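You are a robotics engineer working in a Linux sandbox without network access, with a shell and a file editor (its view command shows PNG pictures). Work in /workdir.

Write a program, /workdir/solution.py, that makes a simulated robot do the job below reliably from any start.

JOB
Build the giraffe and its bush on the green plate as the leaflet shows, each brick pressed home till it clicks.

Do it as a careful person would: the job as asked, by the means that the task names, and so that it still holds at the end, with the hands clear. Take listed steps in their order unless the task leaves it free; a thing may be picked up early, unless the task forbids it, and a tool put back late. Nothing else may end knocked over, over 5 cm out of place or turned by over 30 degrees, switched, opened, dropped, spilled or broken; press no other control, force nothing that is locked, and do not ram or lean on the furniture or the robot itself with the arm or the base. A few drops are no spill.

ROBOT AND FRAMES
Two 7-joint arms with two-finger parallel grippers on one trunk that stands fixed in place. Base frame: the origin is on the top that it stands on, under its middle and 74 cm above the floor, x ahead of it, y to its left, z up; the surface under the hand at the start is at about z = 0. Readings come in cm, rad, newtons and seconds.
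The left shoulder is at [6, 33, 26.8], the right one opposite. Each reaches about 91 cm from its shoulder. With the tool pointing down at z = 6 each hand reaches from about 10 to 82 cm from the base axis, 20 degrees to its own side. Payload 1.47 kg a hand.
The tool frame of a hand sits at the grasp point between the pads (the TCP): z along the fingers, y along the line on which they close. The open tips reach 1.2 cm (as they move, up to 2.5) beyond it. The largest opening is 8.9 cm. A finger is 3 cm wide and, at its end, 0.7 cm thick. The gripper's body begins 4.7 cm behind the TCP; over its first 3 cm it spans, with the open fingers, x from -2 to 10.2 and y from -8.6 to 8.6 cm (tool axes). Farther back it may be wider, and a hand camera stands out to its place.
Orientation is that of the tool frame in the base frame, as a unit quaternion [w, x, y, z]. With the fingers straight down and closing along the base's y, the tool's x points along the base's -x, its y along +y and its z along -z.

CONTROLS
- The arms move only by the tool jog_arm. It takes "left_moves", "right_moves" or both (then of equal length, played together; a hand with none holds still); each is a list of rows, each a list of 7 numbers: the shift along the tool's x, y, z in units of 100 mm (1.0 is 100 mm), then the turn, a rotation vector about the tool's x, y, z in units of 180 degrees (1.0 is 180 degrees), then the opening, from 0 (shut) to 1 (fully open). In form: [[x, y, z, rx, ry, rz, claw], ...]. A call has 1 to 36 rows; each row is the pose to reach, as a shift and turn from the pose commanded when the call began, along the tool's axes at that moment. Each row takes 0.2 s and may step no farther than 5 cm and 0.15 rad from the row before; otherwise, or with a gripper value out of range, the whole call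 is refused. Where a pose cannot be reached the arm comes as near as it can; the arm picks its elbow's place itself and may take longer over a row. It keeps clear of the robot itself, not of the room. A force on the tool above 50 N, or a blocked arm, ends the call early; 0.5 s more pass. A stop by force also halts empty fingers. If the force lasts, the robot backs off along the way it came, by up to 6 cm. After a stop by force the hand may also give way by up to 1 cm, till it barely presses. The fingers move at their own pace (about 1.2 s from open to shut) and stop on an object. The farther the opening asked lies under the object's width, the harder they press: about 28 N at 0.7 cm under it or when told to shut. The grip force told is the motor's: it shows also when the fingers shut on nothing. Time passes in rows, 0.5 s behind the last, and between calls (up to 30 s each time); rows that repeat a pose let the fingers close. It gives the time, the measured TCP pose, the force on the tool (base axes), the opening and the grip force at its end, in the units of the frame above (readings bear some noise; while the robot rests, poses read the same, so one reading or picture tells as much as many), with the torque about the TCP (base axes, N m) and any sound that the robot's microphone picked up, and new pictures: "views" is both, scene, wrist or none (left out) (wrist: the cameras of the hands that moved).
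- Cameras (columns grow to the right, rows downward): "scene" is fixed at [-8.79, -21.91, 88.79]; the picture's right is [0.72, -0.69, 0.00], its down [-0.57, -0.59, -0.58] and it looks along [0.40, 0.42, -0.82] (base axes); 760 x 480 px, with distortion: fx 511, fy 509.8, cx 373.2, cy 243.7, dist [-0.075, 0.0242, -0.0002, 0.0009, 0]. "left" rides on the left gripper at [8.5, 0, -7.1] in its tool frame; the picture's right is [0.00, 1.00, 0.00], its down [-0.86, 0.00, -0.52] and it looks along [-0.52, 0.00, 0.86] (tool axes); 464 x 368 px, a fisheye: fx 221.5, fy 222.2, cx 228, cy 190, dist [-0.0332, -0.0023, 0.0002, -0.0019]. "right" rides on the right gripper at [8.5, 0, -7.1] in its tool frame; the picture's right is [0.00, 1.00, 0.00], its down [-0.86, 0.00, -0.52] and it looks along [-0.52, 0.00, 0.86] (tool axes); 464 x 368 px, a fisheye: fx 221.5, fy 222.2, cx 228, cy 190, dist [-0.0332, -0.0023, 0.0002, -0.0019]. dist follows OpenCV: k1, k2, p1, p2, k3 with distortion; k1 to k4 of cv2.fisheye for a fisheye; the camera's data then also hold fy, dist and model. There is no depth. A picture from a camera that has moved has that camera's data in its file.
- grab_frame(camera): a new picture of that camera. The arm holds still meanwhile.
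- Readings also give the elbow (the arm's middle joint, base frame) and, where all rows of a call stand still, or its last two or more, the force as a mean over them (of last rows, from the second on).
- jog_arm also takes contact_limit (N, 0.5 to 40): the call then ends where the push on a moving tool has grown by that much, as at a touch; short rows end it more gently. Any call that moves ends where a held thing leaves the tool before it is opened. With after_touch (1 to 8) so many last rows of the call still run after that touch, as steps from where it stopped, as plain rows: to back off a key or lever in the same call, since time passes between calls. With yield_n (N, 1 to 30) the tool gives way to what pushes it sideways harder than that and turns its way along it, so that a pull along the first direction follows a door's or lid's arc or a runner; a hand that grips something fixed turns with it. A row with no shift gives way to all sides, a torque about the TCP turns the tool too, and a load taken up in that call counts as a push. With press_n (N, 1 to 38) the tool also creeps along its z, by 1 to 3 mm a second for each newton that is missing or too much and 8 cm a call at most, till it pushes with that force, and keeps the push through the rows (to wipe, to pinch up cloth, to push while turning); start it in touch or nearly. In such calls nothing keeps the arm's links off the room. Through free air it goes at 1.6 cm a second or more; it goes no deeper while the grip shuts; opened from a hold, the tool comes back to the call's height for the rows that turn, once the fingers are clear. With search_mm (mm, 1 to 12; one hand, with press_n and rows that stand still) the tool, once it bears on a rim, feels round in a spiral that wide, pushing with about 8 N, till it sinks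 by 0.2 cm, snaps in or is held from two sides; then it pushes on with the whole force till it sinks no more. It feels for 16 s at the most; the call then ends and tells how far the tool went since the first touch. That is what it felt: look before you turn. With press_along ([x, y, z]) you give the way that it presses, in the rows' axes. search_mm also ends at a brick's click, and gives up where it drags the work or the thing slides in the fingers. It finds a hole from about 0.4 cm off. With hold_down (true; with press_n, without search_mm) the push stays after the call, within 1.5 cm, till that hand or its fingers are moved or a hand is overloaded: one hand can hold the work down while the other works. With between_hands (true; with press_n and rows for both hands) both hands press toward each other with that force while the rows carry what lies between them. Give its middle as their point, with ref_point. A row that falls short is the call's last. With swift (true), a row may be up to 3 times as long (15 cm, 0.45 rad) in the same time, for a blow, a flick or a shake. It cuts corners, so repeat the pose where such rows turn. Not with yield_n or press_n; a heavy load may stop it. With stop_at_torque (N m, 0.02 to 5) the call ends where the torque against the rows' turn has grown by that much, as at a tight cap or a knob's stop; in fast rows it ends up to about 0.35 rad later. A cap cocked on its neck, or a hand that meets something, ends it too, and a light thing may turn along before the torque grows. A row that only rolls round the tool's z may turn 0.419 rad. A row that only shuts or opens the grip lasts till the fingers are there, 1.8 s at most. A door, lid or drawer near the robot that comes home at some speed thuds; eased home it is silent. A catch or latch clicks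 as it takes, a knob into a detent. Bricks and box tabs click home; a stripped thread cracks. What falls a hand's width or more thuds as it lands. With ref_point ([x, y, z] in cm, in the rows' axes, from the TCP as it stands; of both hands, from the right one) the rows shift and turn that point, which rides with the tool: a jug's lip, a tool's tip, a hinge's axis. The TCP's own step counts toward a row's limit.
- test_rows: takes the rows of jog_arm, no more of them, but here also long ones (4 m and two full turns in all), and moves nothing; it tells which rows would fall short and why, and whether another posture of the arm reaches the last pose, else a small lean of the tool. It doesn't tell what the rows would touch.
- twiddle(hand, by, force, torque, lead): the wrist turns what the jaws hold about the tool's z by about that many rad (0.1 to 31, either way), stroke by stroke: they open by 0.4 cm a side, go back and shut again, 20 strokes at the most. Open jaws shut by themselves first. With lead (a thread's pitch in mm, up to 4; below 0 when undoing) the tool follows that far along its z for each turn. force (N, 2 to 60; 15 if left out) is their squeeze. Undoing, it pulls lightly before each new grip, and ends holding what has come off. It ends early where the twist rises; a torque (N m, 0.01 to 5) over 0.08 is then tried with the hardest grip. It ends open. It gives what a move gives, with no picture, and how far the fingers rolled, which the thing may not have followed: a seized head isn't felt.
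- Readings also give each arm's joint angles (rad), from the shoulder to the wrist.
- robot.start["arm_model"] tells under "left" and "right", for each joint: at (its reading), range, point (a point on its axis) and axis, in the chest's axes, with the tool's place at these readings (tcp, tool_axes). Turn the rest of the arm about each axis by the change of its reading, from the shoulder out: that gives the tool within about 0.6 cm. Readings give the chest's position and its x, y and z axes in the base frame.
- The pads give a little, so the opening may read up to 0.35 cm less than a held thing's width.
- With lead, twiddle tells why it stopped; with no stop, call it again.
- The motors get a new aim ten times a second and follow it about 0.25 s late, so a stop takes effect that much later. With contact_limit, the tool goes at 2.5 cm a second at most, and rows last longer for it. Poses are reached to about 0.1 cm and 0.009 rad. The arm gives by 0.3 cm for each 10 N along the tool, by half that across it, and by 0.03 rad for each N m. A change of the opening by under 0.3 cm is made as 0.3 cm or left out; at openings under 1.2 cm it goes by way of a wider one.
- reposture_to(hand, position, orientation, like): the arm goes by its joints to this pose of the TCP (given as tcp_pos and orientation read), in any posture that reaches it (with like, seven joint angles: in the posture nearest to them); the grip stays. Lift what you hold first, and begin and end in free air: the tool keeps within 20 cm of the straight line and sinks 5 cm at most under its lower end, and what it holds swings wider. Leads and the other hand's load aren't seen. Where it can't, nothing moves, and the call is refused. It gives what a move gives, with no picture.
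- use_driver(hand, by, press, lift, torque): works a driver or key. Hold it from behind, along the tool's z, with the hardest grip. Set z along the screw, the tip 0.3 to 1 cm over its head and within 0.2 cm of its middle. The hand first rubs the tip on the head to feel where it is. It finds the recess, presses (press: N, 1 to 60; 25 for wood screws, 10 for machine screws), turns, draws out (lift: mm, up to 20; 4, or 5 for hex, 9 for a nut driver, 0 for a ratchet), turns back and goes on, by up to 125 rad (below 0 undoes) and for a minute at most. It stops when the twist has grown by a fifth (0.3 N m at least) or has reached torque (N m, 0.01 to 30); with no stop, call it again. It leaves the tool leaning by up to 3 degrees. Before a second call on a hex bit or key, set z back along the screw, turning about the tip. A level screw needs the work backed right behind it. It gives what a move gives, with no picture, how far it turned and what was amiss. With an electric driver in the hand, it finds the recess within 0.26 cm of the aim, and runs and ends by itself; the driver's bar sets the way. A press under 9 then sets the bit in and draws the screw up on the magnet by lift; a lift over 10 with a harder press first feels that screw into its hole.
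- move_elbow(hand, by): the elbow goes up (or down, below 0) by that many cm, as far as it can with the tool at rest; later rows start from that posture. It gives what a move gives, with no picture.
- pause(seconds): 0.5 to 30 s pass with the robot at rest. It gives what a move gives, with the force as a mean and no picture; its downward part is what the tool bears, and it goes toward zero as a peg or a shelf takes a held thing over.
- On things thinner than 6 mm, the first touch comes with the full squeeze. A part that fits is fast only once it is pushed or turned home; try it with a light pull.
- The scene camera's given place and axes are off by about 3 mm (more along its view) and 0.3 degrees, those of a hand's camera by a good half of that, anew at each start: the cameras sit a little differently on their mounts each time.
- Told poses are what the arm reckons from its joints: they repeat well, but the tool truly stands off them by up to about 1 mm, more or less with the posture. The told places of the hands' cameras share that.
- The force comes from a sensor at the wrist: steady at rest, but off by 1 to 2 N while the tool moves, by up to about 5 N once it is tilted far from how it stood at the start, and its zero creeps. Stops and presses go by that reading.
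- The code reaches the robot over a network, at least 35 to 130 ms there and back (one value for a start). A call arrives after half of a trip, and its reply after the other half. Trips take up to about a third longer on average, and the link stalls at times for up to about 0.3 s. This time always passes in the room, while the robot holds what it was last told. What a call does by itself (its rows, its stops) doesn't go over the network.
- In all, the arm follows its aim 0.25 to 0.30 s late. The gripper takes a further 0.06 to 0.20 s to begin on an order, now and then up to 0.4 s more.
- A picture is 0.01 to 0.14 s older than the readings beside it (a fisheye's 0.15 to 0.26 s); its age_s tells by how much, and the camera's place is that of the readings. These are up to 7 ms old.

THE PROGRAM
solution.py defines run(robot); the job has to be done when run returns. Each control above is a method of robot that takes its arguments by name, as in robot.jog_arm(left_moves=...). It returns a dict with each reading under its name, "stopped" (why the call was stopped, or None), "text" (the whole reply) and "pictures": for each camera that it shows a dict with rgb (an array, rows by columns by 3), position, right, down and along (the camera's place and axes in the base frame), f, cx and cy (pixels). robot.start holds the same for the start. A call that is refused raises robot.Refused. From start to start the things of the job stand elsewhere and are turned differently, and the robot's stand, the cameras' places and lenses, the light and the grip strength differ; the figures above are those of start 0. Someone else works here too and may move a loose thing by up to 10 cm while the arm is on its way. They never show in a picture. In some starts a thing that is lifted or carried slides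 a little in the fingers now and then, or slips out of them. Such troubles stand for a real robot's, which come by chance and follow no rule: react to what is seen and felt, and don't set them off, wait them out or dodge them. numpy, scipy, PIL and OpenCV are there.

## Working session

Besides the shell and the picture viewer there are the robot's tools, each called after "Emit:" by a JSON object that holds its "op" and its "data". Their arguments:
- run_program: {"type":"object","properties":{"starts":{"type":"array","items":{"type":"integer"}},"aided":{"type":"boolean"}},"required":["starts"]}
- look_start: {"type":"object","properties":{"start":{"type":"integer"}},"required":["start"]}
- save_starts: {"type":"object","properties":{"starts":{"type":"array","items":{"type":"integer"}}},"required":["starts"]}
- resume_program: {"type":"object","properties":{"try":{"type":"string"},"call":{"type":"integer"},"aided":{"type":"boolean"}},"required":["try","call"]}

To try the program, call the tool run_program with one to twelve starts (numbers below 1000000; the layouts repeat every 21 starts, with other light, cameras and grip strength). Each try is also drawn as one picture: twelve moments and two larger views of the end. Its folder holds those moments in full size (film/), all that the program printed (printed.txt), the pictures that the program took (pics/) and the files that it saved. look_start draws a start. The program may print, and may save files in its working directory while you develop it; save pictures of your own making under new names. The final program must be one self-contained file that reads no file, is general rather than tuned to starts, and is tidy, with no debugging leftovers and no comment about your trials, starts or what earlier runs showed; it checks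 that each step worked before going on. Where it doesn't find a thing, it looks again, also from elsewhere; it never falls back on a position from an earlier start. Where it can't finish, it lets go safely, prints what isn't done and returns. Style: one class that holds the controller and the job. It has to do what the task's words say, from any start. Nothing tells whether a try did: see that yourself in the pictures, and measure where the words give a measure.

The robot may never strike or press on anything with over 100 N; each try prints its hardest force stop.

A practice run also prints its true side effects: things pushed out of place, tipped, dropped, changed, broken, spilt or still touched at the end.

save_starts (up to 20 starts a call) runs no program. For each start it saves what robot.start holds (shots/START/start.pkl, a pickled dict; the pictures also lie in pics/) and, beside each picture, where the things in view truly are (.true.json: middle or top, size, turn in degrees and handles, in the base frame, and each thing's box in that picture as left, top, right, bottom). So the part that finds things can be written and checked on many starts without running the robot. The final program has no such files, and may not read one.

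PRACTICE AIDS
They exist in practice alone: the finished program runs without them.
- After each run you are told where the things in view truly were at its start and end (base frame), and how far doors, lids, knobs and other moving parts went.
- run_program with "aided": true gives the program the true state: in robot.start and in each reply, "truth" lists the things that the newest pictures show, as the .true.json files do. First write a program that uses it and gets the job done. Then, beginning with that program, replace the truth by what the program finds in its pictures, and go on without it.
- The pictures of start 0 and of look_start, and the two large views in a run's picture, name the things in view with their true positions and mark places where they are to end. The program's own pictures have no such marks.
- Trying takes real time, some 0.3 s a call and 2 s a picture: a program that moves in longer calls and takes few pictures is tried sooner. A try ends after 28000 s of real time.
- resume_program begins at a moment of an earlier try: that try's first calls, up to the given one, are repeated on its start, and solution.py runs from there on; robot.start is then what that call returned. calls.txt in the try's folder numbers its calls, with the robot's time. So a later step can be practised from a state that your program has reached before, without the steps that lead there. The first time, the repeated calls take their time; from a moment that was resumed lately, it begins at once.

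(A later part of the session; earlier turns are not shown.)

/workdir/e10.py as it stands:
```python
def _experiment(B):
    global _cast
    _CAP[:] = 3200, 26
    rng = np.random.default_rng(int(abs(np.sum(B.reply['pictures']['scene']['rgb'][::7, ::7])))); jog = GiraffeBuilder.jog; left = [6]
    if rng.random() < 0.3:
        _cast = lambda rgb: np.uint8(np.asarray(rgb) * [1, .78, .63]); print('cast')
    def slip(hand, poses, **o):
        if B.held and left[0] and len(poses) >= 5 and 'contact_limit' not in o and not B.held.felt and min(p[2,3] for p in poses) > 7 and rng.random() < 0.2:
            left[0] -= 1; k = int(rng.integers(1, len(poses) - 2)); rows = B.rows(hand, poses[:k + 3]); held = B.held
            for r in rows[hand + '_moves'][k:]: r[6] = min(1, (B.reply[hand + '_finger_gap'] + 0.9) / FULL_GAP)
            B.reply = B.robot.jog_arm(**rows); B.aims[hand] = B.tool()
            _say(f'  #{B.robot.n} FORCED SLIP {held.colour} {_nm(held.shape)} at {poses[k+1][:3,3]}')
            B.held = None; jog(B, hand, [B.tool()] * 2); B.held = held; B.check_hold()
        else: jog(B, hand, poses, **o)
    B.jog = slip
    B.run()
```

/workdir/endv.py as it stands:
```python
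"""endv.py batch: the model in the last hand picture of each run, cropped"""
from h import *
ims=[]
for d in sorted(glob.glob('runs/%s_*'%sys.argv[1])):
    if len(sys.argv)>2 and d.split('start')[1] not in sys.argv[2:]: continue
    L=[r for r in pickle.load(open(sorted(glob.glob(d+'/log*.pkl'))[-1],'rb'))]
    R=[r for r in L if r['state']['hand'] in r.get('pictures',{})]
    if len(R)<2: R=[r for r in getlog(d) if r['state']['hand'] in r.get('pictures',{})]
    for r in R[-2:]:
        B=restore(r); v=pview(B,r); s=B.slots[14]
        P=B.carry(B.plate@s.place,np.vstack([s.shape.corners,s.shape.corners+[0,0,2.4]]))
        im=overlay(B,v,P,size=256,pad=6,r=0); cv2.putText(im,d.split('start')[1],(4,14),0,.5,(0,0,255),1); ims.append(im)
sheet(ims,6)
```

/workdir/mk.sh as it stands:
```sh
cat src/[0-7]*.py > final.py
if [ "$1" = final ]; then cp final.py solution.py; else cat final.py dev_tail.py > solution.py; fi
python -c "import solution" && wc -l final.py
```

Emit:
{"op": "run_program", "data": {"starts": [315,316,317,318,319,320,321,322,323,324], "aided": true}}

```text
start 315: the program ran to its end; ended at 706 s after 491 calls; force stops 0; side effects: none; picture: runs/033_start315/film.png
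truly, at the start (base frame, cm): green base plate middle [26.1, 19.9, 0.5], turned 152.0 degrees; brown two-by-two brick middle [16.4, 32.9, 1.2], turned -40.0 degrees; brown two-by-two brick middle [28.5, 46.0, 1.2], turned -93.0 degrees; light green round brick middle [29.9, 33.8, 1.2], turned 169.0 degrees; yellow two-by-two brick middle [39.1, 31.9, 1.2], turned -3.0 degrees; yellow two-by-two brick middle [42.3, 50.7, 1.2], turned 166.0 degrees; yellow two-by-six brick middle [19.1, -7.5, 1.2], turned -89.0 degrees; yellow two-by-two sloped brick middle [41.8, 43.5, 1.2], turned -170.0 degrees; orange two-by-two brick middle [36.5, 48.8, 1.2], turned 171.0 degrees; yellow two-by-two brick middle [22.5, 46.0, 1.2], turned -88.0 degrees; yellow two-by-two sloped brick middle [16.8, 44.7, 1.2], turned 144.0 degrees; orange two-by-two brick middle [30.0, 39.0, 1.2], turned -91.0 degrees; yellow two-by-two brick middle [30.2, 54.4, 1.2], turned 101.0 degrees; orange two-by-two brick middle [14.6, 53.4, 1.2], turned 12.0 degrees; yellow two-by-three brick middle [14.9, 5.8, 1.2], turned -21.0 degrees; yellow two-by-three sloped brick middle [28.3, 2.1, 1.2], turned -2.0 degrees
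truly, at the end (base frame, cm): green base plate middle [27.7, 20.2, 0.5], turned 152.0 degrees; brown two-by-two brick middle [25.6, 23.1, 1.8], turned -118.0 degrees; light green round brick middle [26.2, 17.4, 1.8], turned 62.0 degrees; yellow two-by-six brick middle [28.4, 21.6, 5.7], turned -28.0 degrees; yellow two-by-two sloped brick middle [25.6, 23.1, 7.6], turned 152.0 degrees; orange two-by-two brick middle [31.2, 20.1, 9.5], turned 62.0 degrees; yellow two-by-two brick middle [31.2, 20.1, 11.4], turned -118.0 degrees; yellow two-by-two sloped brick middle [28.4, 21.6, 9.5], turned 152.0 degrees; yellow two-by-two brick middle [25.6, 23.1, 3.7], turned 62.0 degrees; orange two-by-two brick middle [31.2, 20.1, 13.3], turned -118.0 degrees; yellow two-by-three brick middle [31.9, 19.7, 15.3], turned -28.0 degrees; yellow two-by-three sloped brick middle [31.9, 19.7, 17.2], turned -28.0 degrees; brown round brick middle [30.9, 21.2, 19.1], turned -128.0 degrees; brown round brick middle [30.1, 19.8, 19.1], turned -119.0 degrees
The giraffe and its bush are built.
END built 17 calls 491 t 706.2 cpu 48 setbacks 0

start 316: the program ran to its end; ended at 765 s after 492 calls; force stops 0; side effects: none; picture: runs/033_start316/film.png
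truly, at the start (base frame, cm): green base plate middle [25.8, 13.6, 0.5], turned 16.0 degrees; brown two-by-two brick middle [21.9, 37.2, 1.2], turned 85.0 degrees; brown two-by-two brick middle [28.9, 44.7, 1.2], turned -134.0 degrees; light green round brick middle [28.3, 51.6, 1.2], turned 163.0 degrees; yellow two-by-two brick middle [34.4, 34.4, 1.2], turned 57.0 degrees; yellow two-by-two brick middle [43.8, 45.5, 1.2], turned -173.0 degrees; yellow two-by-six brick middle [23.6, -5.1, 1.2], turned -7.0 degrees; yellow two-by-two sloped brick middle [42.3, 37.7, 1.2], turned -79.0 degrees; orange two-by-two brick middle [35.5, 43.8, 1.2], turned 170.0 degrees; yellow two-by-two brick middle [23.5, 46.5, 1.2], turned -90.0 degrees; yellow two-by-two sloped brick middle [18.2, 42.3, 1.2], turned 96.0 degrees; orange two-by-two brick middle [28.1, 29.9, 1.2], turned 140.0 degrees; yellow two-by-two brick middle [20.4, 51.6, 1.2], turned 81.0 degrees; orange two-by-two brick middle [15.4, 34.5, 1.2], turned -76.0 degrees; yellow two-by-three brick middle [20.9, -12.3, 1.2], turned -91.0 degrees; yellow two-by-three sloped brick middle [29.8, -19.0, 1.2], turned -20.0 degrees
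truly, at the end (base frame, cm): green base plate middle [24.5, 14.2, 0.5], turned 15.0 degrees; brown two-by-two brick middle [27.2, 16.6, 1.8], turned 15.0 degrees; brown two-by-two brick middle [21.0, 14.9, 1.8], turned -165.0 degrees; light green round brick middle [25.4, 11.1, 1.8], turned 15.0 degrees; yellow two-by-two brick middle [21.0, 14.9, 3.7], turned 15.0 degrees; yellow two-by-two brick middle [27.2, 16.6, 3.7], turned 105.0 degrees; yellow two-by-six brick middle [24.1, 15.7, 5.7], turned 15.0 degrees; yellow two-by-two sloped brick middle [21.0, 14.9, 7.6], turned -165.0 degrees; orange two-by-two brick middle [27.2, 16.6, 9.5], turned 105.0 degrees; yellow two-by-two brick middle [27.2, 16.6, 11.4], turned -165.0 degrees; yellow two-by-two sloped brick middle [24.1, 15.7, 9.5], turned -165.0 degrees; orange two-by-two brick middle [24.1, 15.7, 7.6], turned 105.0 degrees; yellow two-by-two brick middle [27.2, 16.6, 7.6], turned 15.0 degrees; orange two-by-two brick middle [27.2, 16.6, 13.3], turned -165.0 degrees; yellow two-by-three brick middle [27.9, 16.8, 15.3], turned 15.0 degrees; yellow two-by-three sloped brick middle [27.9, 16.8, 17.2], turned 15.0 degrees
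The giraffe and its bush are built.
END built 17 calls 492 t 764.4 cpu 42 setbacks 0

start 317: the program ran to its end; ended at 743 s after 507 calls; force stops 0; side effects: none; picture: runs/033_start317/film.png
truly, at the start (base frame, cm): green base plate middle [27.7, 13.6, 0.5], turned 28.0 degrees; brown two-by-two brick middle [22.4, 37.3, 1.2], turned 130.0 degrees; brown two-by-two brick middle [30.5, 52.4, 1.2], turned -93.0 degrees; light green round brick middle [27.6, 46.3, 1.2], turned 20.0 degrees; yellow two-by-two brick middle [32.7, 27.1, 1.2], turned 90.0 degrees; yellow two-by-two brick middle [42.2, 44.7, 1.2], turned 11.0 degrees; yellow two-by-six brick middle [18.3, -2.5, 1.2], turned 32.0 degrees; yellow two-by-two sloped brick middle [42.3, 36.6, 1.2], turned 24.0 degrees; orange two-by-two brick middle [43.1, 30.6, 1.2], turned 146.0 degrees; yellow two-by-two brick middle [22.1, 42.8, 1.2], turned -85.0 degrees; yellow two-by-two sloped brick middle [23.2, 31.7, 1.2], turned 8.0 degrees; orange two-by-two brick middle [30.6, 33.5, 1.2], turned 108.0 degrees; yellow two-by-two brick middle [30.4, 40.3, 1.2], turned 57.0 degrees; orange two-by-two brick middle [14.0, 40.4, 1.2], turned -34.0 degrees; yellow two-by-three brick middle [20.1, -9.9, 1.2], turned -8.0 degrees; yellow two-by-three sloped brick middle [29.1, -0.4, 1.2], turned 27.0 degrees
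truly, at the end (base frame, cm): green base plate middle [27.4, 14.3, 0.5], turned 25.0 degrees; brown two-by-two brick middle [25.1, 11.5, 1.8], turned 115.0 degrees; brown two-by-two brick middle [30.9, 14.2, 1.8], turned -155.0 degrees; light green round brick middle [26.0, 17.2, 1.8], turned -65.0 degrees; yellow two-by-two brick middle [30.9, 14.2, 3.7], turned 25.0 degrees; yellow two-by-two brick middle [25.1, 11.5, 3.7], turned -65.0 degrees; yellow two-by-six brick middle [28.0, 12.9, 5.7], turned 25.0 degrees; yellow two-by-two sloped brick middle [30.9, 14.2, 7.6], turned 25.0 degrees; orange two-by-two brick middle [25.1, 11.5, 9.5], turned 115.0 degrees; yellow two-by-two brick middle [25.1, 11.6, 11.4], turned 115.0 degrees; yellow two-by-two sloped brick middle [28.0, 12.9, 9.5], turned 25.0 degrees; orange two-by-two brick middle [28.0, 12.9, 7.6], turned 115.0 degrees; yellow two-by-two brick middle [25.1, 11.5, 7.6], turned 25.0 degrees; orange two-by-two brick middle [25.1, 11.6, 13.3], turned -155.0 degrees; yellow two-by-three brick middle [24.4, 11.3, 15.3], turned 25.0 degrees; yellow two-by-three sloped brick middle [24.4, 11.3, 17.2], turned -155.0 degrees
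The giraffe and its bush are built.
END built 17 calls 507 t 743.2 cpu 50 setbacks 0

start 318: the program ran to its end; ended at 742 s after 490 calls; force stops 0; side effects: none; picture: runs/033_start318/film.png
truly, at the start (base frame, cm): green base plate middle [27.6, 20.7, 0.5], turned -99.0 degrees; brown two-by-two brick middle [16.3, 49.8, 1.2], turned 158.0 degrees; brown two-by-two brick middle [30.3, 38.9, 1.2], turned 139.0 degrees; light green round brick middle [29.9, 33.2, 1.2], turned -171.0 degrees; yellow two-by-two brick middle [41.5, 32.4, 1.2], turned 115.0 degrees; yellow two-by-two brick middle [41.5, 48.6, 1.2], turned -165.0 degrees; yellow two-by-six brick middle [27.1, -4.0, 1.2], turned -174.0 degrees; yellow two-by-two sloped brick middle [42.1, 41.4, 1.2], turned -100.0 degrees; orange two-by-two brick middle [34.1, 46.2, 1.2], turned 159.0 degrees; yellow two-by-two brick middle [22.3, 50.2, 1.2], turned -97.0 degrees; yellow two-by-two sloped brick middle [19.8, 40.8, 1.2], turned 127.0 degrees; orange two-by-two brick middle [23.9, 56.0, 1.2], turned -50.0 degrees; yellow two-by-two brick middle [28.8, 48.5, 1.2], turned -99.0 degrees; orange two-by-two brick middle [24.2, 34.3, 1.2], turned -157.0 degrees; yellow two-by-three brick middle [15.7, -0.6, 1.2], turned 77.0 degrees; yellow two-by-three sloped brick middle [31.2, 5.8, 1.2], turned 19.0 degrees
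truly, at the end (base frame, cm): green base plate middle [27.9, 19.8, 0.5], turned -95.0 degrees; brown two-by-two brick middle [29.2, 16.5, 1.8], turned 85.0 degrees; brown two-by-two brick middle [29.7, 22.9, 1.8], turned 175.0 degrees; light green round brick middle [24.7, 20.1, 1.8], turned 175.0 degrees; yellow two-by-two brick middle [29.2, 16.5, 7.6], turned 85.0 degrees; yellow two-by-two brick middle [29.2, 16.5, 3.7], turned 175.0 degrees; yellow two-by-six brick middle [29.4, 19.7, 5.7], turned 85.0 degrees; yellow two-by-two sloped brick middle [29.7, 22.9, 7.6], turned 85.0 degrees; orange two-by-two brick middle [29.4, 19.7, 7.6], turned 85.0 degrees; yellow two-by-two brick middle [29.7, 22.9, 3.7], turned 175.0 degrees; yellow two-by-two sloped brick middle [29.4, 19.7, 9.5], turned 85.0 degrees; orange two-by-two brick middle [29.2, 16.5, 9.5], turned 175.0 degrees; yellow two-by-two brick middle [29.1, 16.5, 11.4], turned 175.0 degrees; orange two-by-two brick middle [29.1, 16.6, 13.3], turned 175.0 degrees; yellow two-by-three brick middle [29.1, 15.8, 15.3], turned 85.0 degrees; yellow two-by-three sloped brick middle [29.1, 15.8, 17.2], turned -95.0 degrees
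The giraffe and its bush are built.
END built 17 calls 490 t 742.0 cpu 45 setbacks 0

start 319: the program ran to its end; ended at 803 s after 534 calls; force stops 0; side effects: none; picture: runs/033_start319/film.png
truly, at the start (base frame, cm): green base plate middle [25.3, 13.5, 0.5], turned -171.0 degrees; brown two-by-two brick middle [19.2, 45.4, 1.2], turned 31.0 degrees; brown two-by-two brick middle [24.9, 46.4, 1.2], turned -88.0 degrees; light green round brick middle [24.2, 34.7, 1.2], turned 174.0 degrees; yellow two-by-two brick middle [33.0, 38.1, 1.2], turned 113.0 degrees; yellow two-by-two brick middle [37.0, 50.5, 1.2], turned -180.0 degrees; yellow two-by-six brick middle [21.3, -11.1, 1.2], turned 86.0 degrees; yellow two-by-two sloped brick middle [37.5, 45.2, 1.2], turned -89.0 degrees; orange two-by-two brick middle [31.9, 49.6, 1.2], turned -180.0 degrees; yellow two-by-two brick middle [15.7, 52.8, 1.2], turned -98.0 degrees; yellow two-by-two sloped brick middle [18.4, 31.9, 1.2], turned -166.0 degrees; orange two-by-two brick middle [23.1, 39.6, 1.2], turned -90.0 degrees; yellow two-by-two brick middle [22.7, 54.0, 1.2], turned -87.0 degrees; orange two-by-two brick middle [12.7, 42.4, 1.2], turned -129.0 degrees; yellow two-by-three brick middle [16.7, -1.2, 1.2], turned 23.0 degrees; yellow two-by-three sloped brick middle [24.8, 2.4, 1.2], turned -153.0 degrees
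truly, at the end (base frame, cm): green base plate middle [24.2, 14.3, 0.5], turned -175.0 degrees; brown two-by-two brick middle [27.2, 16.2, 1.8], turned -85.0 degrees; brown two-by-two brick middle [20.8, 15.6, 1.8], turned -175.0 degrees; light green round brick middle [24.4, 11.1, 1.8], turned 95.0 degrees; yellow two-by-two brick middle [20.8, 15.6, 3.7], turned 5.0 degrees; yellow two-by-two brick middle [27.2, 16.2, 7.6], turned 95.0 degrees; yellow two-by-six brick middle [24.0, 15.9, 5.7], turned -175.0 degrees; yellow two-by-two sloped brick middle [20.8, 15.6, 7.6], turned -175.0 degrees; orange two-by-two brick middle [24.0, 15.9, 7.6], turned -175.0 degrees; yellow two-by-two brick middle [27.2, 16.2, 11.4], turned -175.0 degrees; yellow two-by-two sloped brick middle [24.0, 15.9, 9.5], turned -175.0 degrees; orange two-by-two brick middle [27.2, 16.2, 9.5], turned -85.0 degrees; yellow two-by-two brick middle [27.2, 16.2, 3.7], turned -175.0 degrees; orange two-by-two brick middle [27.2, 16.2, 13.3], turned -175.0 degrees; yellow two-by-three brick middle [28.0, 16.2, 15.3], turned 5.0 degrees; yellow two-by-three sloped brick middle [28.0, 16.2, 17.2], turned 5.0 degrees
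The giraffe and its bush are built.
END built 17 calls 534 t 802.5 cpu 70 setbacks 0

start 320: the program ran to its end; ended at 933 s after 607 calls; force stops 0; side effects: none; picture: runs/033_start320/film.png
truly, at the start (base frame, cm): green base plate middle [25.5, 16.5, 0.5], turned -23.0 degrees; brown two-by-two brick middle [16.6, 48.5, 1.2], turned -51.0 degrees; brown two-by-two brick middle [21.3, 57.4, 1.2], turned -71.0 degrees; light green round brick middle [23.6, 31.8, 1.2], turned 176.0 degrees; yellow two-by-two brick middle [35.1, 31.8, 1.2], turned -160.0 degrees; yellow two-by-two brick middle [41.3, 48.8, 1.2], turned 137.0 degrees; yellow two-by-six brick middle [26.2, -15.0, 1.2], turned -48.0 degrees; yellow two-by-two sloped brick middle [38.7, 42.6, 1.2], turned 55.0 degrees; orange two-by-two brick middle [31.6, 49.6, 1.2], turned -173.0 degrees; yellow two-by-two brick middle [22.1, 51.1, 1.2], turned -97.0 degrees; yellow two-by-two sloped brick middle [24.0, 37.3, 1.2], turned 6.0 degrees; orange two-by-two brick middle [29.5, 41.9, 1.2], turned -87.0 degrees; yellow two-by-two brick middle [28.9, 56.0, 1.2], turned 164.0 degrees; orange two-by-two brick middle [18.4, 42.1, 1.2], turned 68.0 degrees; yellow two-by-three brick middle [22.6, -2.9, 1.2], turned -63.0 degrees; yellow two-by-three sloped brick middle [28.7, 3.3, 1.2], turned 89.0 degrees
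truly, at the end (base frame, cm): green base plate middle [26.0, 15.7, 0.5], turned -21.0 degrees; brown two-by-two brick middle [29.5, 16.1, 1.8], turned -111.0 degrees; brown two-by-two brick middle [23.6, 18.4, 1.8], turned 159.0 degrees; light green round brick middle [24.8, 12.7, 1.8], turned 159.0 degrees; yellow two-by-two brick middle [23.6, 18.4, 3.7], turned 159.0 degrees; yellow two-by-two brick middle [29.5, 16.1, 3.7], turned 69.0 degrees; yellow two-by-six brick middle [26.5, 17.2, 5.7], turned -21.0 degrees; yellow two-by-two sloped brick middle [23.6, 18.4, 7.6], turned 159.0 degrees; orange two-by-two brick middle [29.5, 16.0, 9.5], turned 159.0 degrees; yellow two-by-two brick middle [29.5, 16.1, 7.6], turned 159.0 degrees; yellow two-by-two sloped brick middle [26.5, 17.2, 9.5], turned 159.0 degrees; orange two-by-two brick middle [26.5, 17.2, 7.6], turned -111.0 degrees; yellow two-by-two brick middle [29.5, 16.0, 11.4], turned 69.0 degrees; orange two-by-two brick middle [29.5, 16.0, 13.3], turned -21.0 degrees; yellow two-by-three brick middle [30.2, 15.8, 15.3], turned -21.0 degrees; yellow two-by-three sloped brick middle [30.2, 15.8, 17.2], turned -21.0 degrees
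The giraffe and its bush are built.
END built 17 calls 607 t 932.6 cpu 66 setbacks 0

start 321: the program ran to its end; ended at 834 s after 571 calls; force stops 0; side effects: none; picture: runs/033_start321/film.png
truly, at the start (base frame, cm): green base plate middle [26.6, 14.9, 0.5], turned -179.0 degrees; brown two-by-two brick middle [22.5, 39.6, 1.2], turned 117.0 degrees; brown two-by-two brick middle [29.2, 40.7, 1.2], turned -91.0 degrees; light green round brick middle [27.6, 30.6, 1.2], turned 75.0 degrees; yellow two-by-two brick middle [41.6, 27.2, 1.2], turned 122.0 degrees; yellow two-by-two brick middle [42.7, 45.9, 1.2], turned 176.0 degrees; yellow two-by-six brick middle [18.7, -13.5, 1.2], turned 76.0 degrees; yellow two-by-two sloped brick middle [40.0, 34.9, 1.2], turned -76.0 degrees; orange two-by-two brick middle [37.0, 45.1, 1.2], turned 172.0 degrees; yellow two-by-two brick middle [21.0, 48.9, 1.2], turned -82.0 degrees; yellow two-by-two sloped brick middle [16.8, 27.5, 1.2], turned 144.0 degrees; orange two-by-two brick middle [28.0, 51.5, 1.2], turned 85.0 degrees; yellow two-by-two brick middle [29.5, 46.4, 1.2], turned -94.0 degrees; orange two-by-two brick middle [14.8, 38.6, 1.2], turned 139.0 degrees; yellow two-by-three brick middle [16.8, -2.6, 1.2], turned -78.0 degrees; yellow two-by-three sloped brick middle [27.3, 0.7, 1.2], turned -122.0 degrees
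truly, at the end (base frame, cm): green base plate middle [25.4, 15.7, 0.5], turned -177.0 degrees; brown two-by-two brick middle [28.5, 17.4, 1.8], turned 93.0 degrees; brown two-by-two brick middle [22.1, 17.1, 1.8], turned -87.0 degrees; light green round brick middle [25.6, 12.5, 1.8], turned 3.0 degrees; yellow two-by-two brick middle [22.1, 17.1, 3.7], turned 93.0 degrees; yellow two-by-two brick middle [28.5, 17.4, 3.7], turned -177.0 degrees; yellow two-by-six brick middle [25.3, 17.3, 5.7], turned -177.0 degrees; yellow two-by-two sloped brick middle [25.3, 17.3, 9.5], turned -177.0 degrees; orange two-by-two brick middle [28.5, 17.4, 9.5], turned 93.0 degrees; yellow two-by-two brick middle [28.5, 17.4, 11.4], turned -177.0 degrees; yellow two-by-two sloped brick middle [22.1, 17.1, 7.6], turned -177.0 degrees; orange two-by-two brick middle [25.3, 17.3, 7.6], turned 3.0 degrees; yellow two-by-two brick middle [28.5, 17.4, 7.6], turned -177.0 degrees; orange two-by-two brick middle [28.5, 17.4, 13.3], turned 93.0 degrees; yellow two-by-three brick middle [29.3, 17.5, 15.3], turned 3.0 degrees; yellow two-by-three sloped brick middle [29.3, 17.5, 17.2], turned 3.0 degrees
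The giraffe and its bush are built.
END built 17 calls 571 t 833.7 cpu 76 setbacks 1

start 322: the program ran to its end; ended at 748 s after 510 calls; force stops 0; side effects: none; picture: runs/033_start322/film.png
truly, at the start (base frame, cm): green base plate middle [26.2, 11.0, 0.5], turned -176.0 degrees; brown two-by-two brick middle [23.1, 35.2, 1.2], turned -98.0 degrees; brown two-by-two brick middle [29.3, 41.5, 1.2], turned -70.0 degrees; light green round brick middle [27.6, 29.5, 1.2], turned 168.0 degrees; yellow two-by-two brick middle [40.9, 28.9, 1.2], turned 26.0 degrees; yellow two-by-two brick middle [34.8, 26.6, 1.2], turned -33.0 degrees; yellow two-by-six brick middle [23.1, -18.9, 1.2], turned 109.0 degrees; yellow two-by-two sloped brick middle [40.0, 39.1, 1.2], turned -106.0 degrees; orange two-by-two brick middle [32.7, 48.9, 1.2], turned 175.0 degrees; yellow two-by-two brick middle [19.2, 44.3, 1.2], turned -83.0 degrees; yellow two-by-two sloped brick middle [13.9, 40.0, 1.2], turned -162.0 degrees; orange two-by-two brick middle [30.7, 35.8, 1.2], turned -177.0 degrees; yellow two-by-two brick middle [21.7, 51.1, 1.2], turned -126.0 degrees; orange two-by-two brick middle [16.1, 31.9, 1.2], turned -171.0 degrees; yellow two-by-three brick middle [19.2, -8.0, 1.2], turned 45.0 degrees; yellow two-by-three sloped brick middle [30.4, -5.8, 1.2], turned 135.0 degrees
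truly, at the end (base frame, cm): green base plate middle [24.5, 11.5, 0.5], turned -177.0 degrees; brown two-by-two brick middle [27.6, 13.2, 1.8], turned -177.0 degrees; brown two-by-two brick middle [21.2, 12.9, 1.8], turned -87.0 degrees; light green round brick middle [24.6, 8.3, 1.8], turned 93.0 degrees; yellow two-by-two brick middle [27.6, 13.2, 7.6], turned 3.0 degrees; yellow two-by-two brick middle [21.2, 12.9, 3.7], turned -87.0 degrees; yellow two-by-six brick middle [24.4, 13.1, 5.7], turned -177.0 degrees; yellow two-by-two sloped brick middle [21.2, 12.9, 7.6], turned -177.0 degrees; orange two-by-two brick middle [27.6, 13.2, 9.5], turned 93.0 degrees; yellow two-by-two brick middle [27.6, 13.2, 11.4], turned 93.0 degrees; yellow two-by-two sloped brick middle [24.4, 13.1, 9.5], turned -177.0 degrees; orange two-by-two brick middle [24.4, 13.1, 7.6], turned -177.0 degrees; yellow two-by-two brick middle [27.6, 13.2, 3.7], turned -177.0 degrees; orange two-by-two brick middle [27.6, 13.2, 13.3], turned 93.0 degrees; yellow two-by-three brick middle [28.4, 13.3, 15.3], turned -177.0 degrees; yellow two-by-three sloped brick middle [28.3, 13.3, 17.2], turned 3.0 degrees
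The giraffe and its bush are built.
END built 17 calls 510 t 748.3 cpu 55 setbacks 0

start 323: the program ran to its end; ended at 810 s after 554 calls; force stops 0; side effects: none; picture: runs/033_start323/film.png
truly, at the start (base frame, cm): green base plate middle [25.9, 21.3, 0.5], turned 103.0 degrees; brown two-by-two brick middle [15.2, 43.3, 1.2], turned -9.0 degrees; brown two-by-two brick middle [22.5, 45.0, 1.2], turned -97.0 degrees; light green round brick middle [23.1, 32.6, 1.2], turned -172.0 degrees; yellow two-by-two brick middle [34.8, 38.4, 1.2], turned 119.0 degrees; yellow two-by-two brick middle [29.2, 55.2, 1.2], turned -94.0 degrees; yellow two-by-six brick middle [18.9, -11.8, 1.2], turned 173.0 degrees; yellow two-by-two sloped brick middle [38.9, 46.8, 1.2], turned -38.0 degrees; orange two-by-two brick middle [30.4, 47.4, 1.2], turned -155.0 degrees; yellow two-by-two brick middle [18.0, 53.0, 1.2], turned -57.0 degrees; yellow two-by-two sloped brick middle [10.0, 40.8, 1.2], turned 79.0 degrees; orange two-by-two brick middle [24.0, 39.7, 1.2], turned -89.0 degrees; yellow two-by-two brick middle [24.2, 56.1, 1.2], turned -2.0 degrees; orange two-by-two brick middle [17.1, 35.7, 1.2], turned -77.0 degrees; yellow two-by-three brick middle [18.7, -3.4, 1.2], turned 134.0 degrees; yellow two-by-three sloped brick middle [30.0, 4.8, 1.2], turned 127.0 degrees
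truly, at the end (base frame, cm): green base plate middle [26.2, 20.5, 0.5], turned 104.0 degrees; brown two-by-two brick middle [28.6, 17.8, 1.8], turned -76.0 degrees; brown two-by-two brick middle [27.0, 24.0, 1.8], turned -76.0 degrees; light green round brick middle [23.1, 19.7, 1.8], turned 104.0 degrees; yellow two-by-two brick middle [27.0, 24.0, 3.7], turned 104.0 degrees; yellow two-by-two brick middle [28.6, 17.8, 7.6], turned -166.0 degrees; yellow two-by-six brick middle [27.8, 20.9, 5.7], turned 104.0 degrees; yellow two-by-two sloped brick middle [27.0, 24.0, 7.6], turned 104.0 degrees; orange two-by-two brick middle [27.8, 20.9, 7.6], turned 14.0 degrees; yellow two-by-two brick middle [28.6, 17.8, 3.7], turned -166.0 degrees; yellow two-by-two sloped brick middle [27.8, 20.9, 9.5], turned 104.0 degrees; orange two-by-two brick middle [28.5, 17.8, 9.5], turned 104.0 degrees; yellow two-by-two brick middle [28.5, 17.8, 11.4], turned -76.0 degrees; orange two-by-two brick middle [28.5, 17.8, 13.3], turned -166.0 degrees; yellow two-by-three brick middle [28.7, 17.1, 15.3], turned 104.0 degrees; yellow two-by-three sloped brick middle [28.7, 17.1, 17.2], turned -76.0 degrees
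The giraffe and its bush are built.
END built 17 calls 554 t 810.2 cpu 41 setbacks 1

start 324: the program ran to its end; ended at 896 s after 616 calls; force stops 0; side effects: none; picture: runs/033_start324/film.png
truly, at the start (base frame, cm): green base plate middle [29.0, 17.2, 0.5], turned -104.0 degrees; brown two-by-two brick middle [8.1, 42.1, 1.2], turned 16.0 degrees; brown two-by-two brick middle [23.4, 45.7, 1.2], turned 107.0 degrees; light green round brick middle [24.0, 34.5, 1.2], turned 178.0 degrees; yellow two-by-two brick middle [29.7, 36.8, 1.2], turned 19.0 degrees; yellow two-by-two brick middle [36.0, 48.8, 1.2], turned 165.0 degrees; yellow two-by-six brick middle [18.1, -7.5, 1.2], turned 135.0 degrees; yellow two-by-two sloped brick middle [36.6, 41.1, 1.2], turned -109.0 degrees; orange two-by-two brick middle [30.1, 48.8, 1.2], turned -175.0 degrees; yellow two-by-two brick middle [17.3, 50.2, 1.2], turned -105.0 degrees; yellow two-by-two sloped brick middle [15.7, 34.2, 1.2], turned -121.0 degrees; orange two-by-two brick middle [23.5, 39.9, 1.2], turned -94.0 degrees; yellow two-by-two brick middle [23.7, 55.3, 1.2], turned 169.0 degrees; orange two-by-two brick middle [9.6, 52.8, 1.2], turned -146.0 degrees; yellow two-by-three brick middle [8.2, 5.6, 1.2], turned -58.0 degrees; yellow two-by-three sloped brick middle [23.2, 2.8, 1.2], turned -164.0 degrees
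truly, at the end (base frame, cm): green base plate middle [28.1, 17.5, 0.5], turned -107.0 degrees; brown two-by-two brick middle [28.6, 14.0, 1.8], turned -107.0 degrees; brown two-by-two brick middle [30.5, 20.1, 1.8], turned -17.0 degrees; light green round brick middle [25.0, 18.4, 1.8], turned -107.0 degrees; yellow two-by-two brick middle [28.6, 14.0, 11.4], turned -17.0 degrees; yellow two-by-two brick middle [30.5, 20.1, 3.7], turned 163.0 degrees; yellow two-by-six brick middle [29.6, 17.0, 5.7], turned 73.0 degrees; yellow two-by-two sloped brick middle [30.5, 20.1, 7.6], turned 73.0 degrees; orange two-by-two brick middle [29.6, 17.0, 7.6], turned 73.0 degrees; yellow two-by-two brick middle [28.6, 14.0, 7.6], turned 163.0 degrees; yellow two-by-two sloped brick middle [29.6, 17.0, 9.5], turned 73.0 degrees; orange two-by-two brick middle [28.6, 14.0, 13.3], turned -107.0 degrees; yellow two-by-two brick middle [28.6, 14.0, 3.7], turned 73.0 degrees; orange two-by-two brick middle [28.6, 14.0, 9.5], turned -17.0 degrees; yellow two-by-three brick middle [28.3, 13.3, 15.3], turned -107.0 degrees; yellow two-by-three sloped brick middle [28.3, 13.3, 17.2], turned -107.0 degrees
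The giraffe and its bush are built.
END built 17 calls 616 t 896.2 cpu 63 setbacks 0
```

```bash
cd /workdir; grep -h -A6 '^!!' runs/033_start321/trace.txt runs/033_start323/trace.txt | cut -c1-170; python endv.py 033; ls v | head -50; ls runs/033_start315
```

```text
!! #21 take: RuntimeError("the fingers did not close on the brick's sides")
  #21 RECOVER
  #23 gather {('yellow', '2x2 slope'): array([17.47, 26.94,  0.  ])}
  #23 strays [('2x2 slope', ([14.3, 22. ,  0. ]), 1.91, 19)]
  #29 move left y2x2 slope [14.37 22.15  0.  ] tilt0.0 m1.73 rg19 r15 psi13 p-15 gap4.7 cost20.8 ROUGH [-0.26  0.    0.  ]
  #33 set_down
  #39 t76.6 stopped in row 13 (left hand): the force on the tool changed by as much as was asked; the commanded pose now l [] [20.22  4.16  3.09] F [-0.3, -0.1, 1.0] gap 
--
!! #71 move: RuntimeError('the left hand did not get through: out of reach')
  #71 RECOVER
  #73 gather {('brown', '2x2'): array([22.53, 45.04,  0.  ])}
  #73 strays []
#73 t126.7 cpu10 STEP 1 brown 2x2
  #81 move left b2x2 [22.53 45.09  0.  ] tilt0.0 m2.15 rg18 r20 psi-133 p0 gap4.7 cost5.4 r24 psi-51 p0
  #90 aim [ 0.08 -0.07  4.09] [ 0.14  0.18 -0.13] held [-0.07  0.    3.06] (0.8, 0.83)
a.png
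lay.png
leafs0.png
leafs1.png
mos.png
sc0.png
sc12.png
sc18.png
sc6.png
calls.txt
film
film.png
log00.pkl
log01.pkl
pics
printed.txt
solution.py
trace.txt
```

View /workdir/v/a.png

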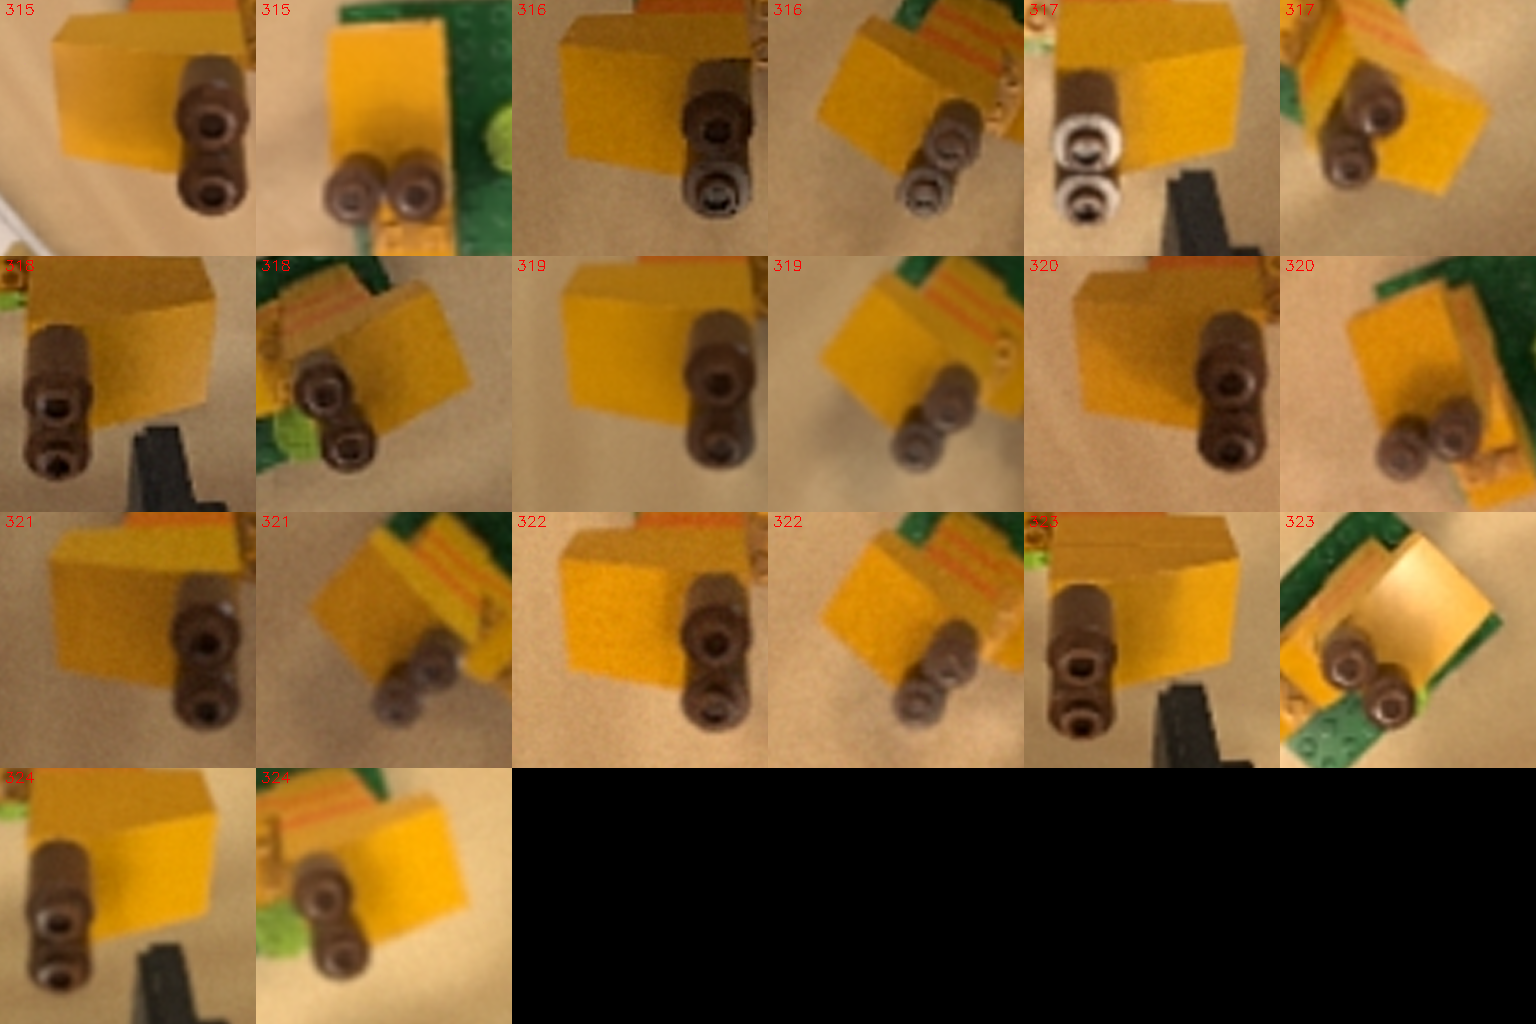

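View /workdir/v/leafs0.png

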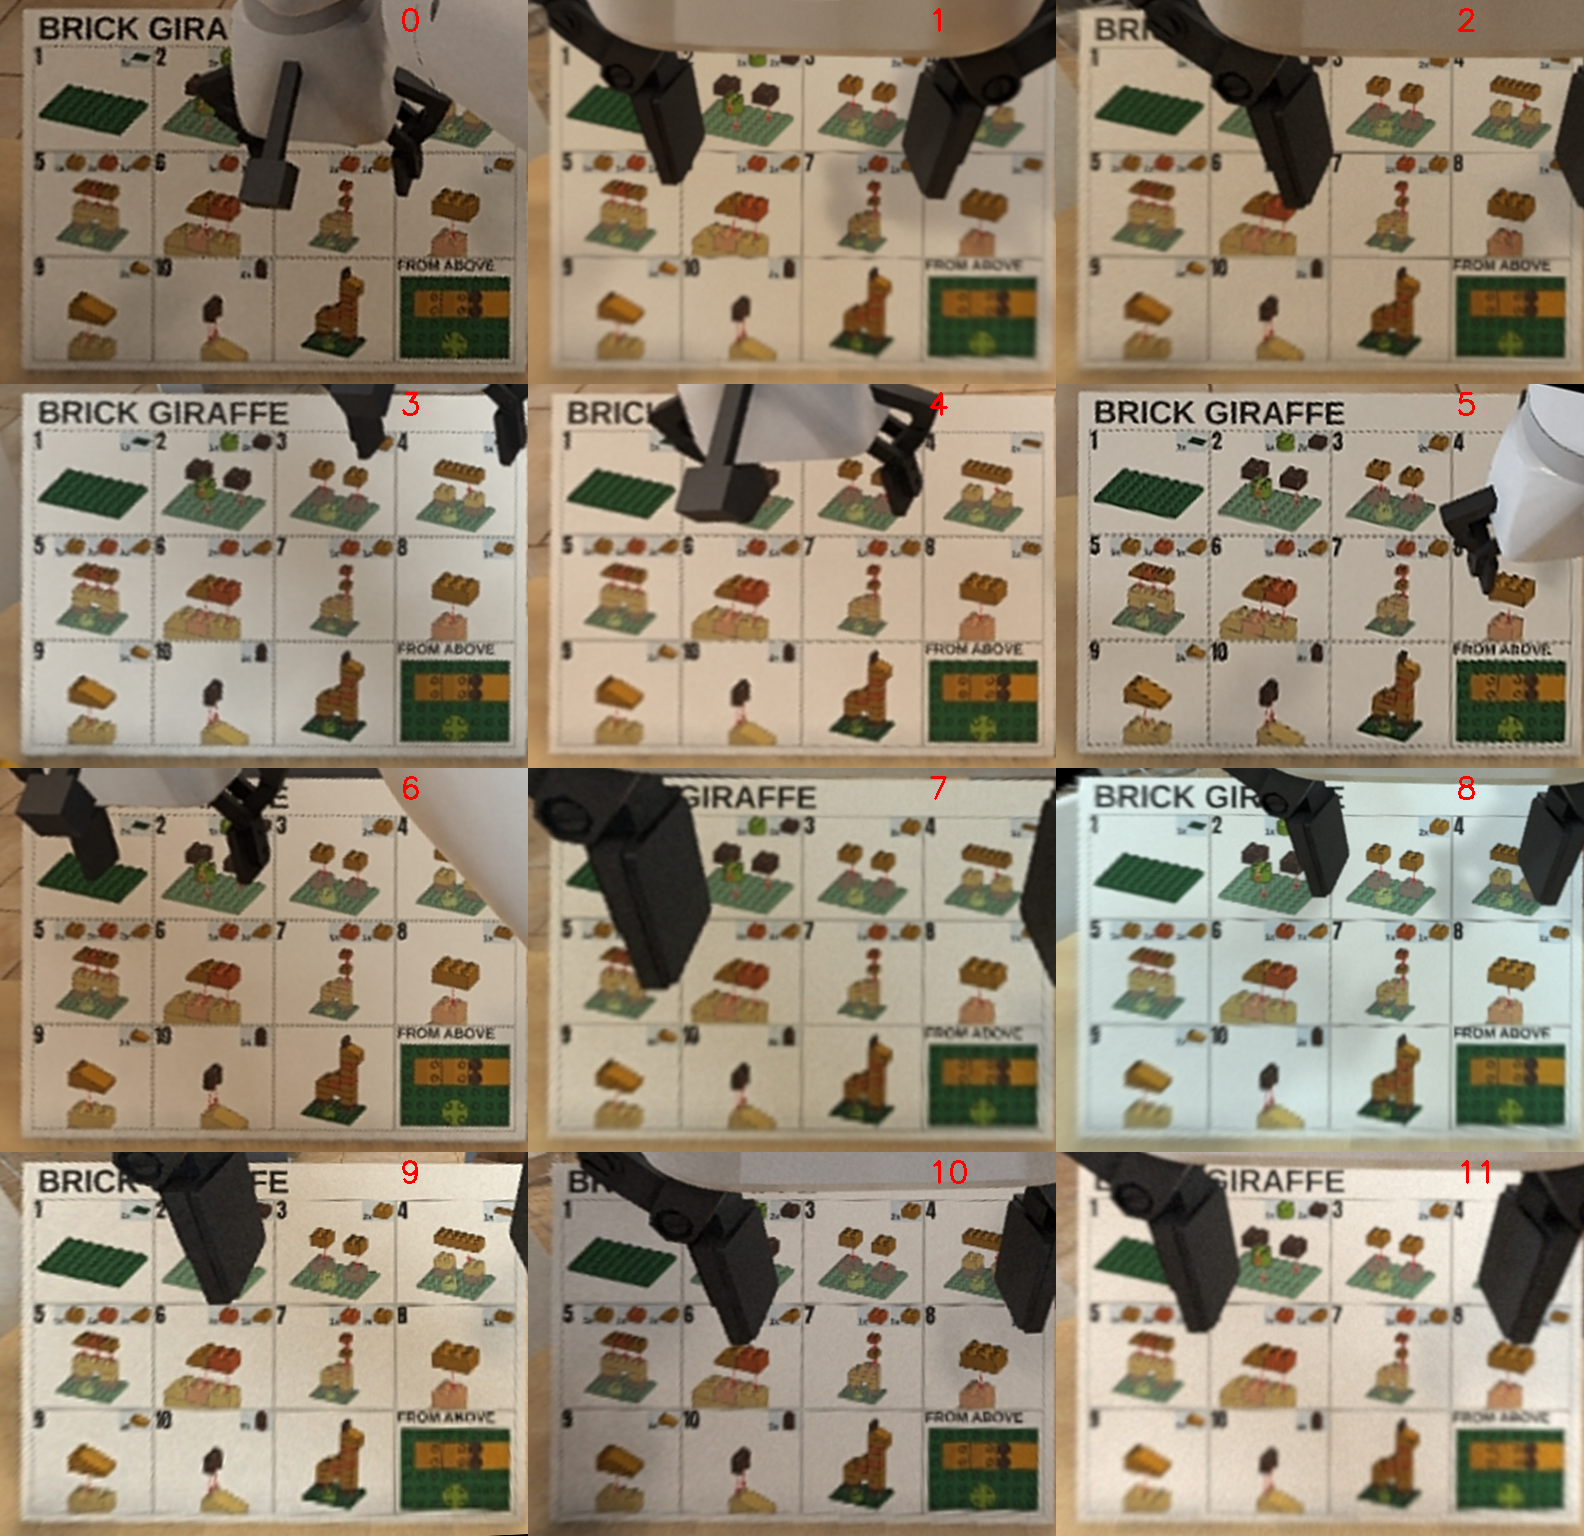

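View /workdir/runs/033_start317/film.png

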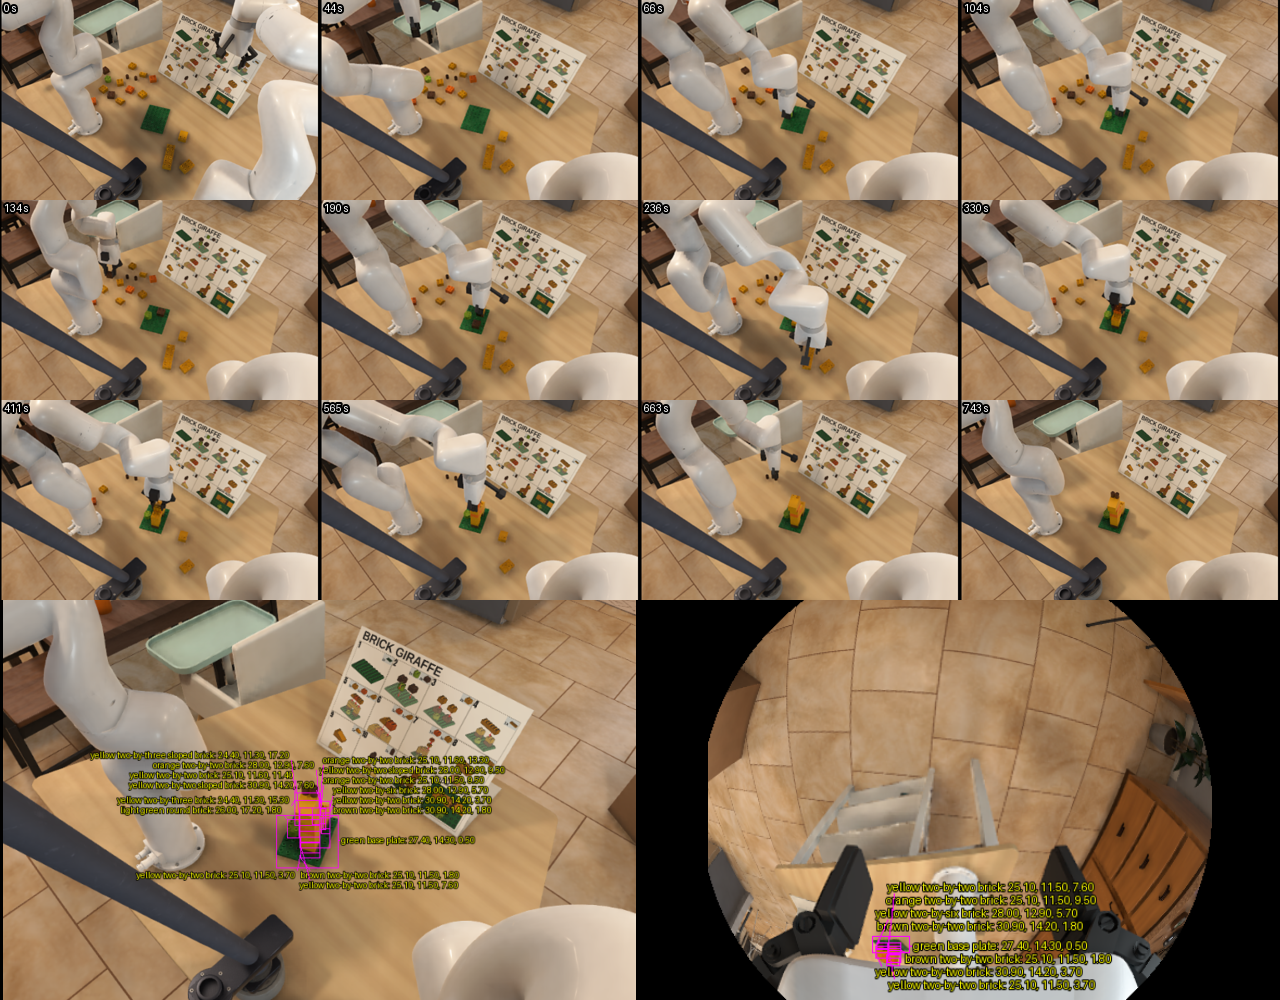

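```bash
cd /workdir; sed -e 's/left = \[6\]/left = [4]/; s/if B.held and left\[0\] and/if B.held and left[0] > 3 * (len(B.built) < 15) and len(B.built) >= 13 and/; s/rng.random() < 0.2:/rng.random() < 0.4:/; s/if rng.random() < 0.3:/if rng.random() < 0.15:/' e10.py > e15.py; cat e15.py | sed -n 2,9p | cut -c1-220; sh mk.sh; cat e15.py >> solution.py
```

```text
def _experiment(B):
    global _cast
    _CAP[:] = 3200, 26
    rng = np.random.default_rng(int(abs(np.sum(B.reply['pictures']['scene']['rgb'][::7, ::7])))); jog = GiraffeBuilder.jog; left = [4]
    if rng.random() < 0.15:
        _cast = lambda rgb: np.uint8(np.asarray(rgb) * [1, .78, .63]); print('cast')
    def slip(hand, poses, **o):
        if B.held and left[0] > 3 * (len(B.built) < 15) and len(B.built) >= 13 and len(poses) >= 5 and 'contact_limit' not in o and not B.held.felt and min(p[2,3] for p in poses) > 7 and rng.random() < 0.4:
1840 final.py
```

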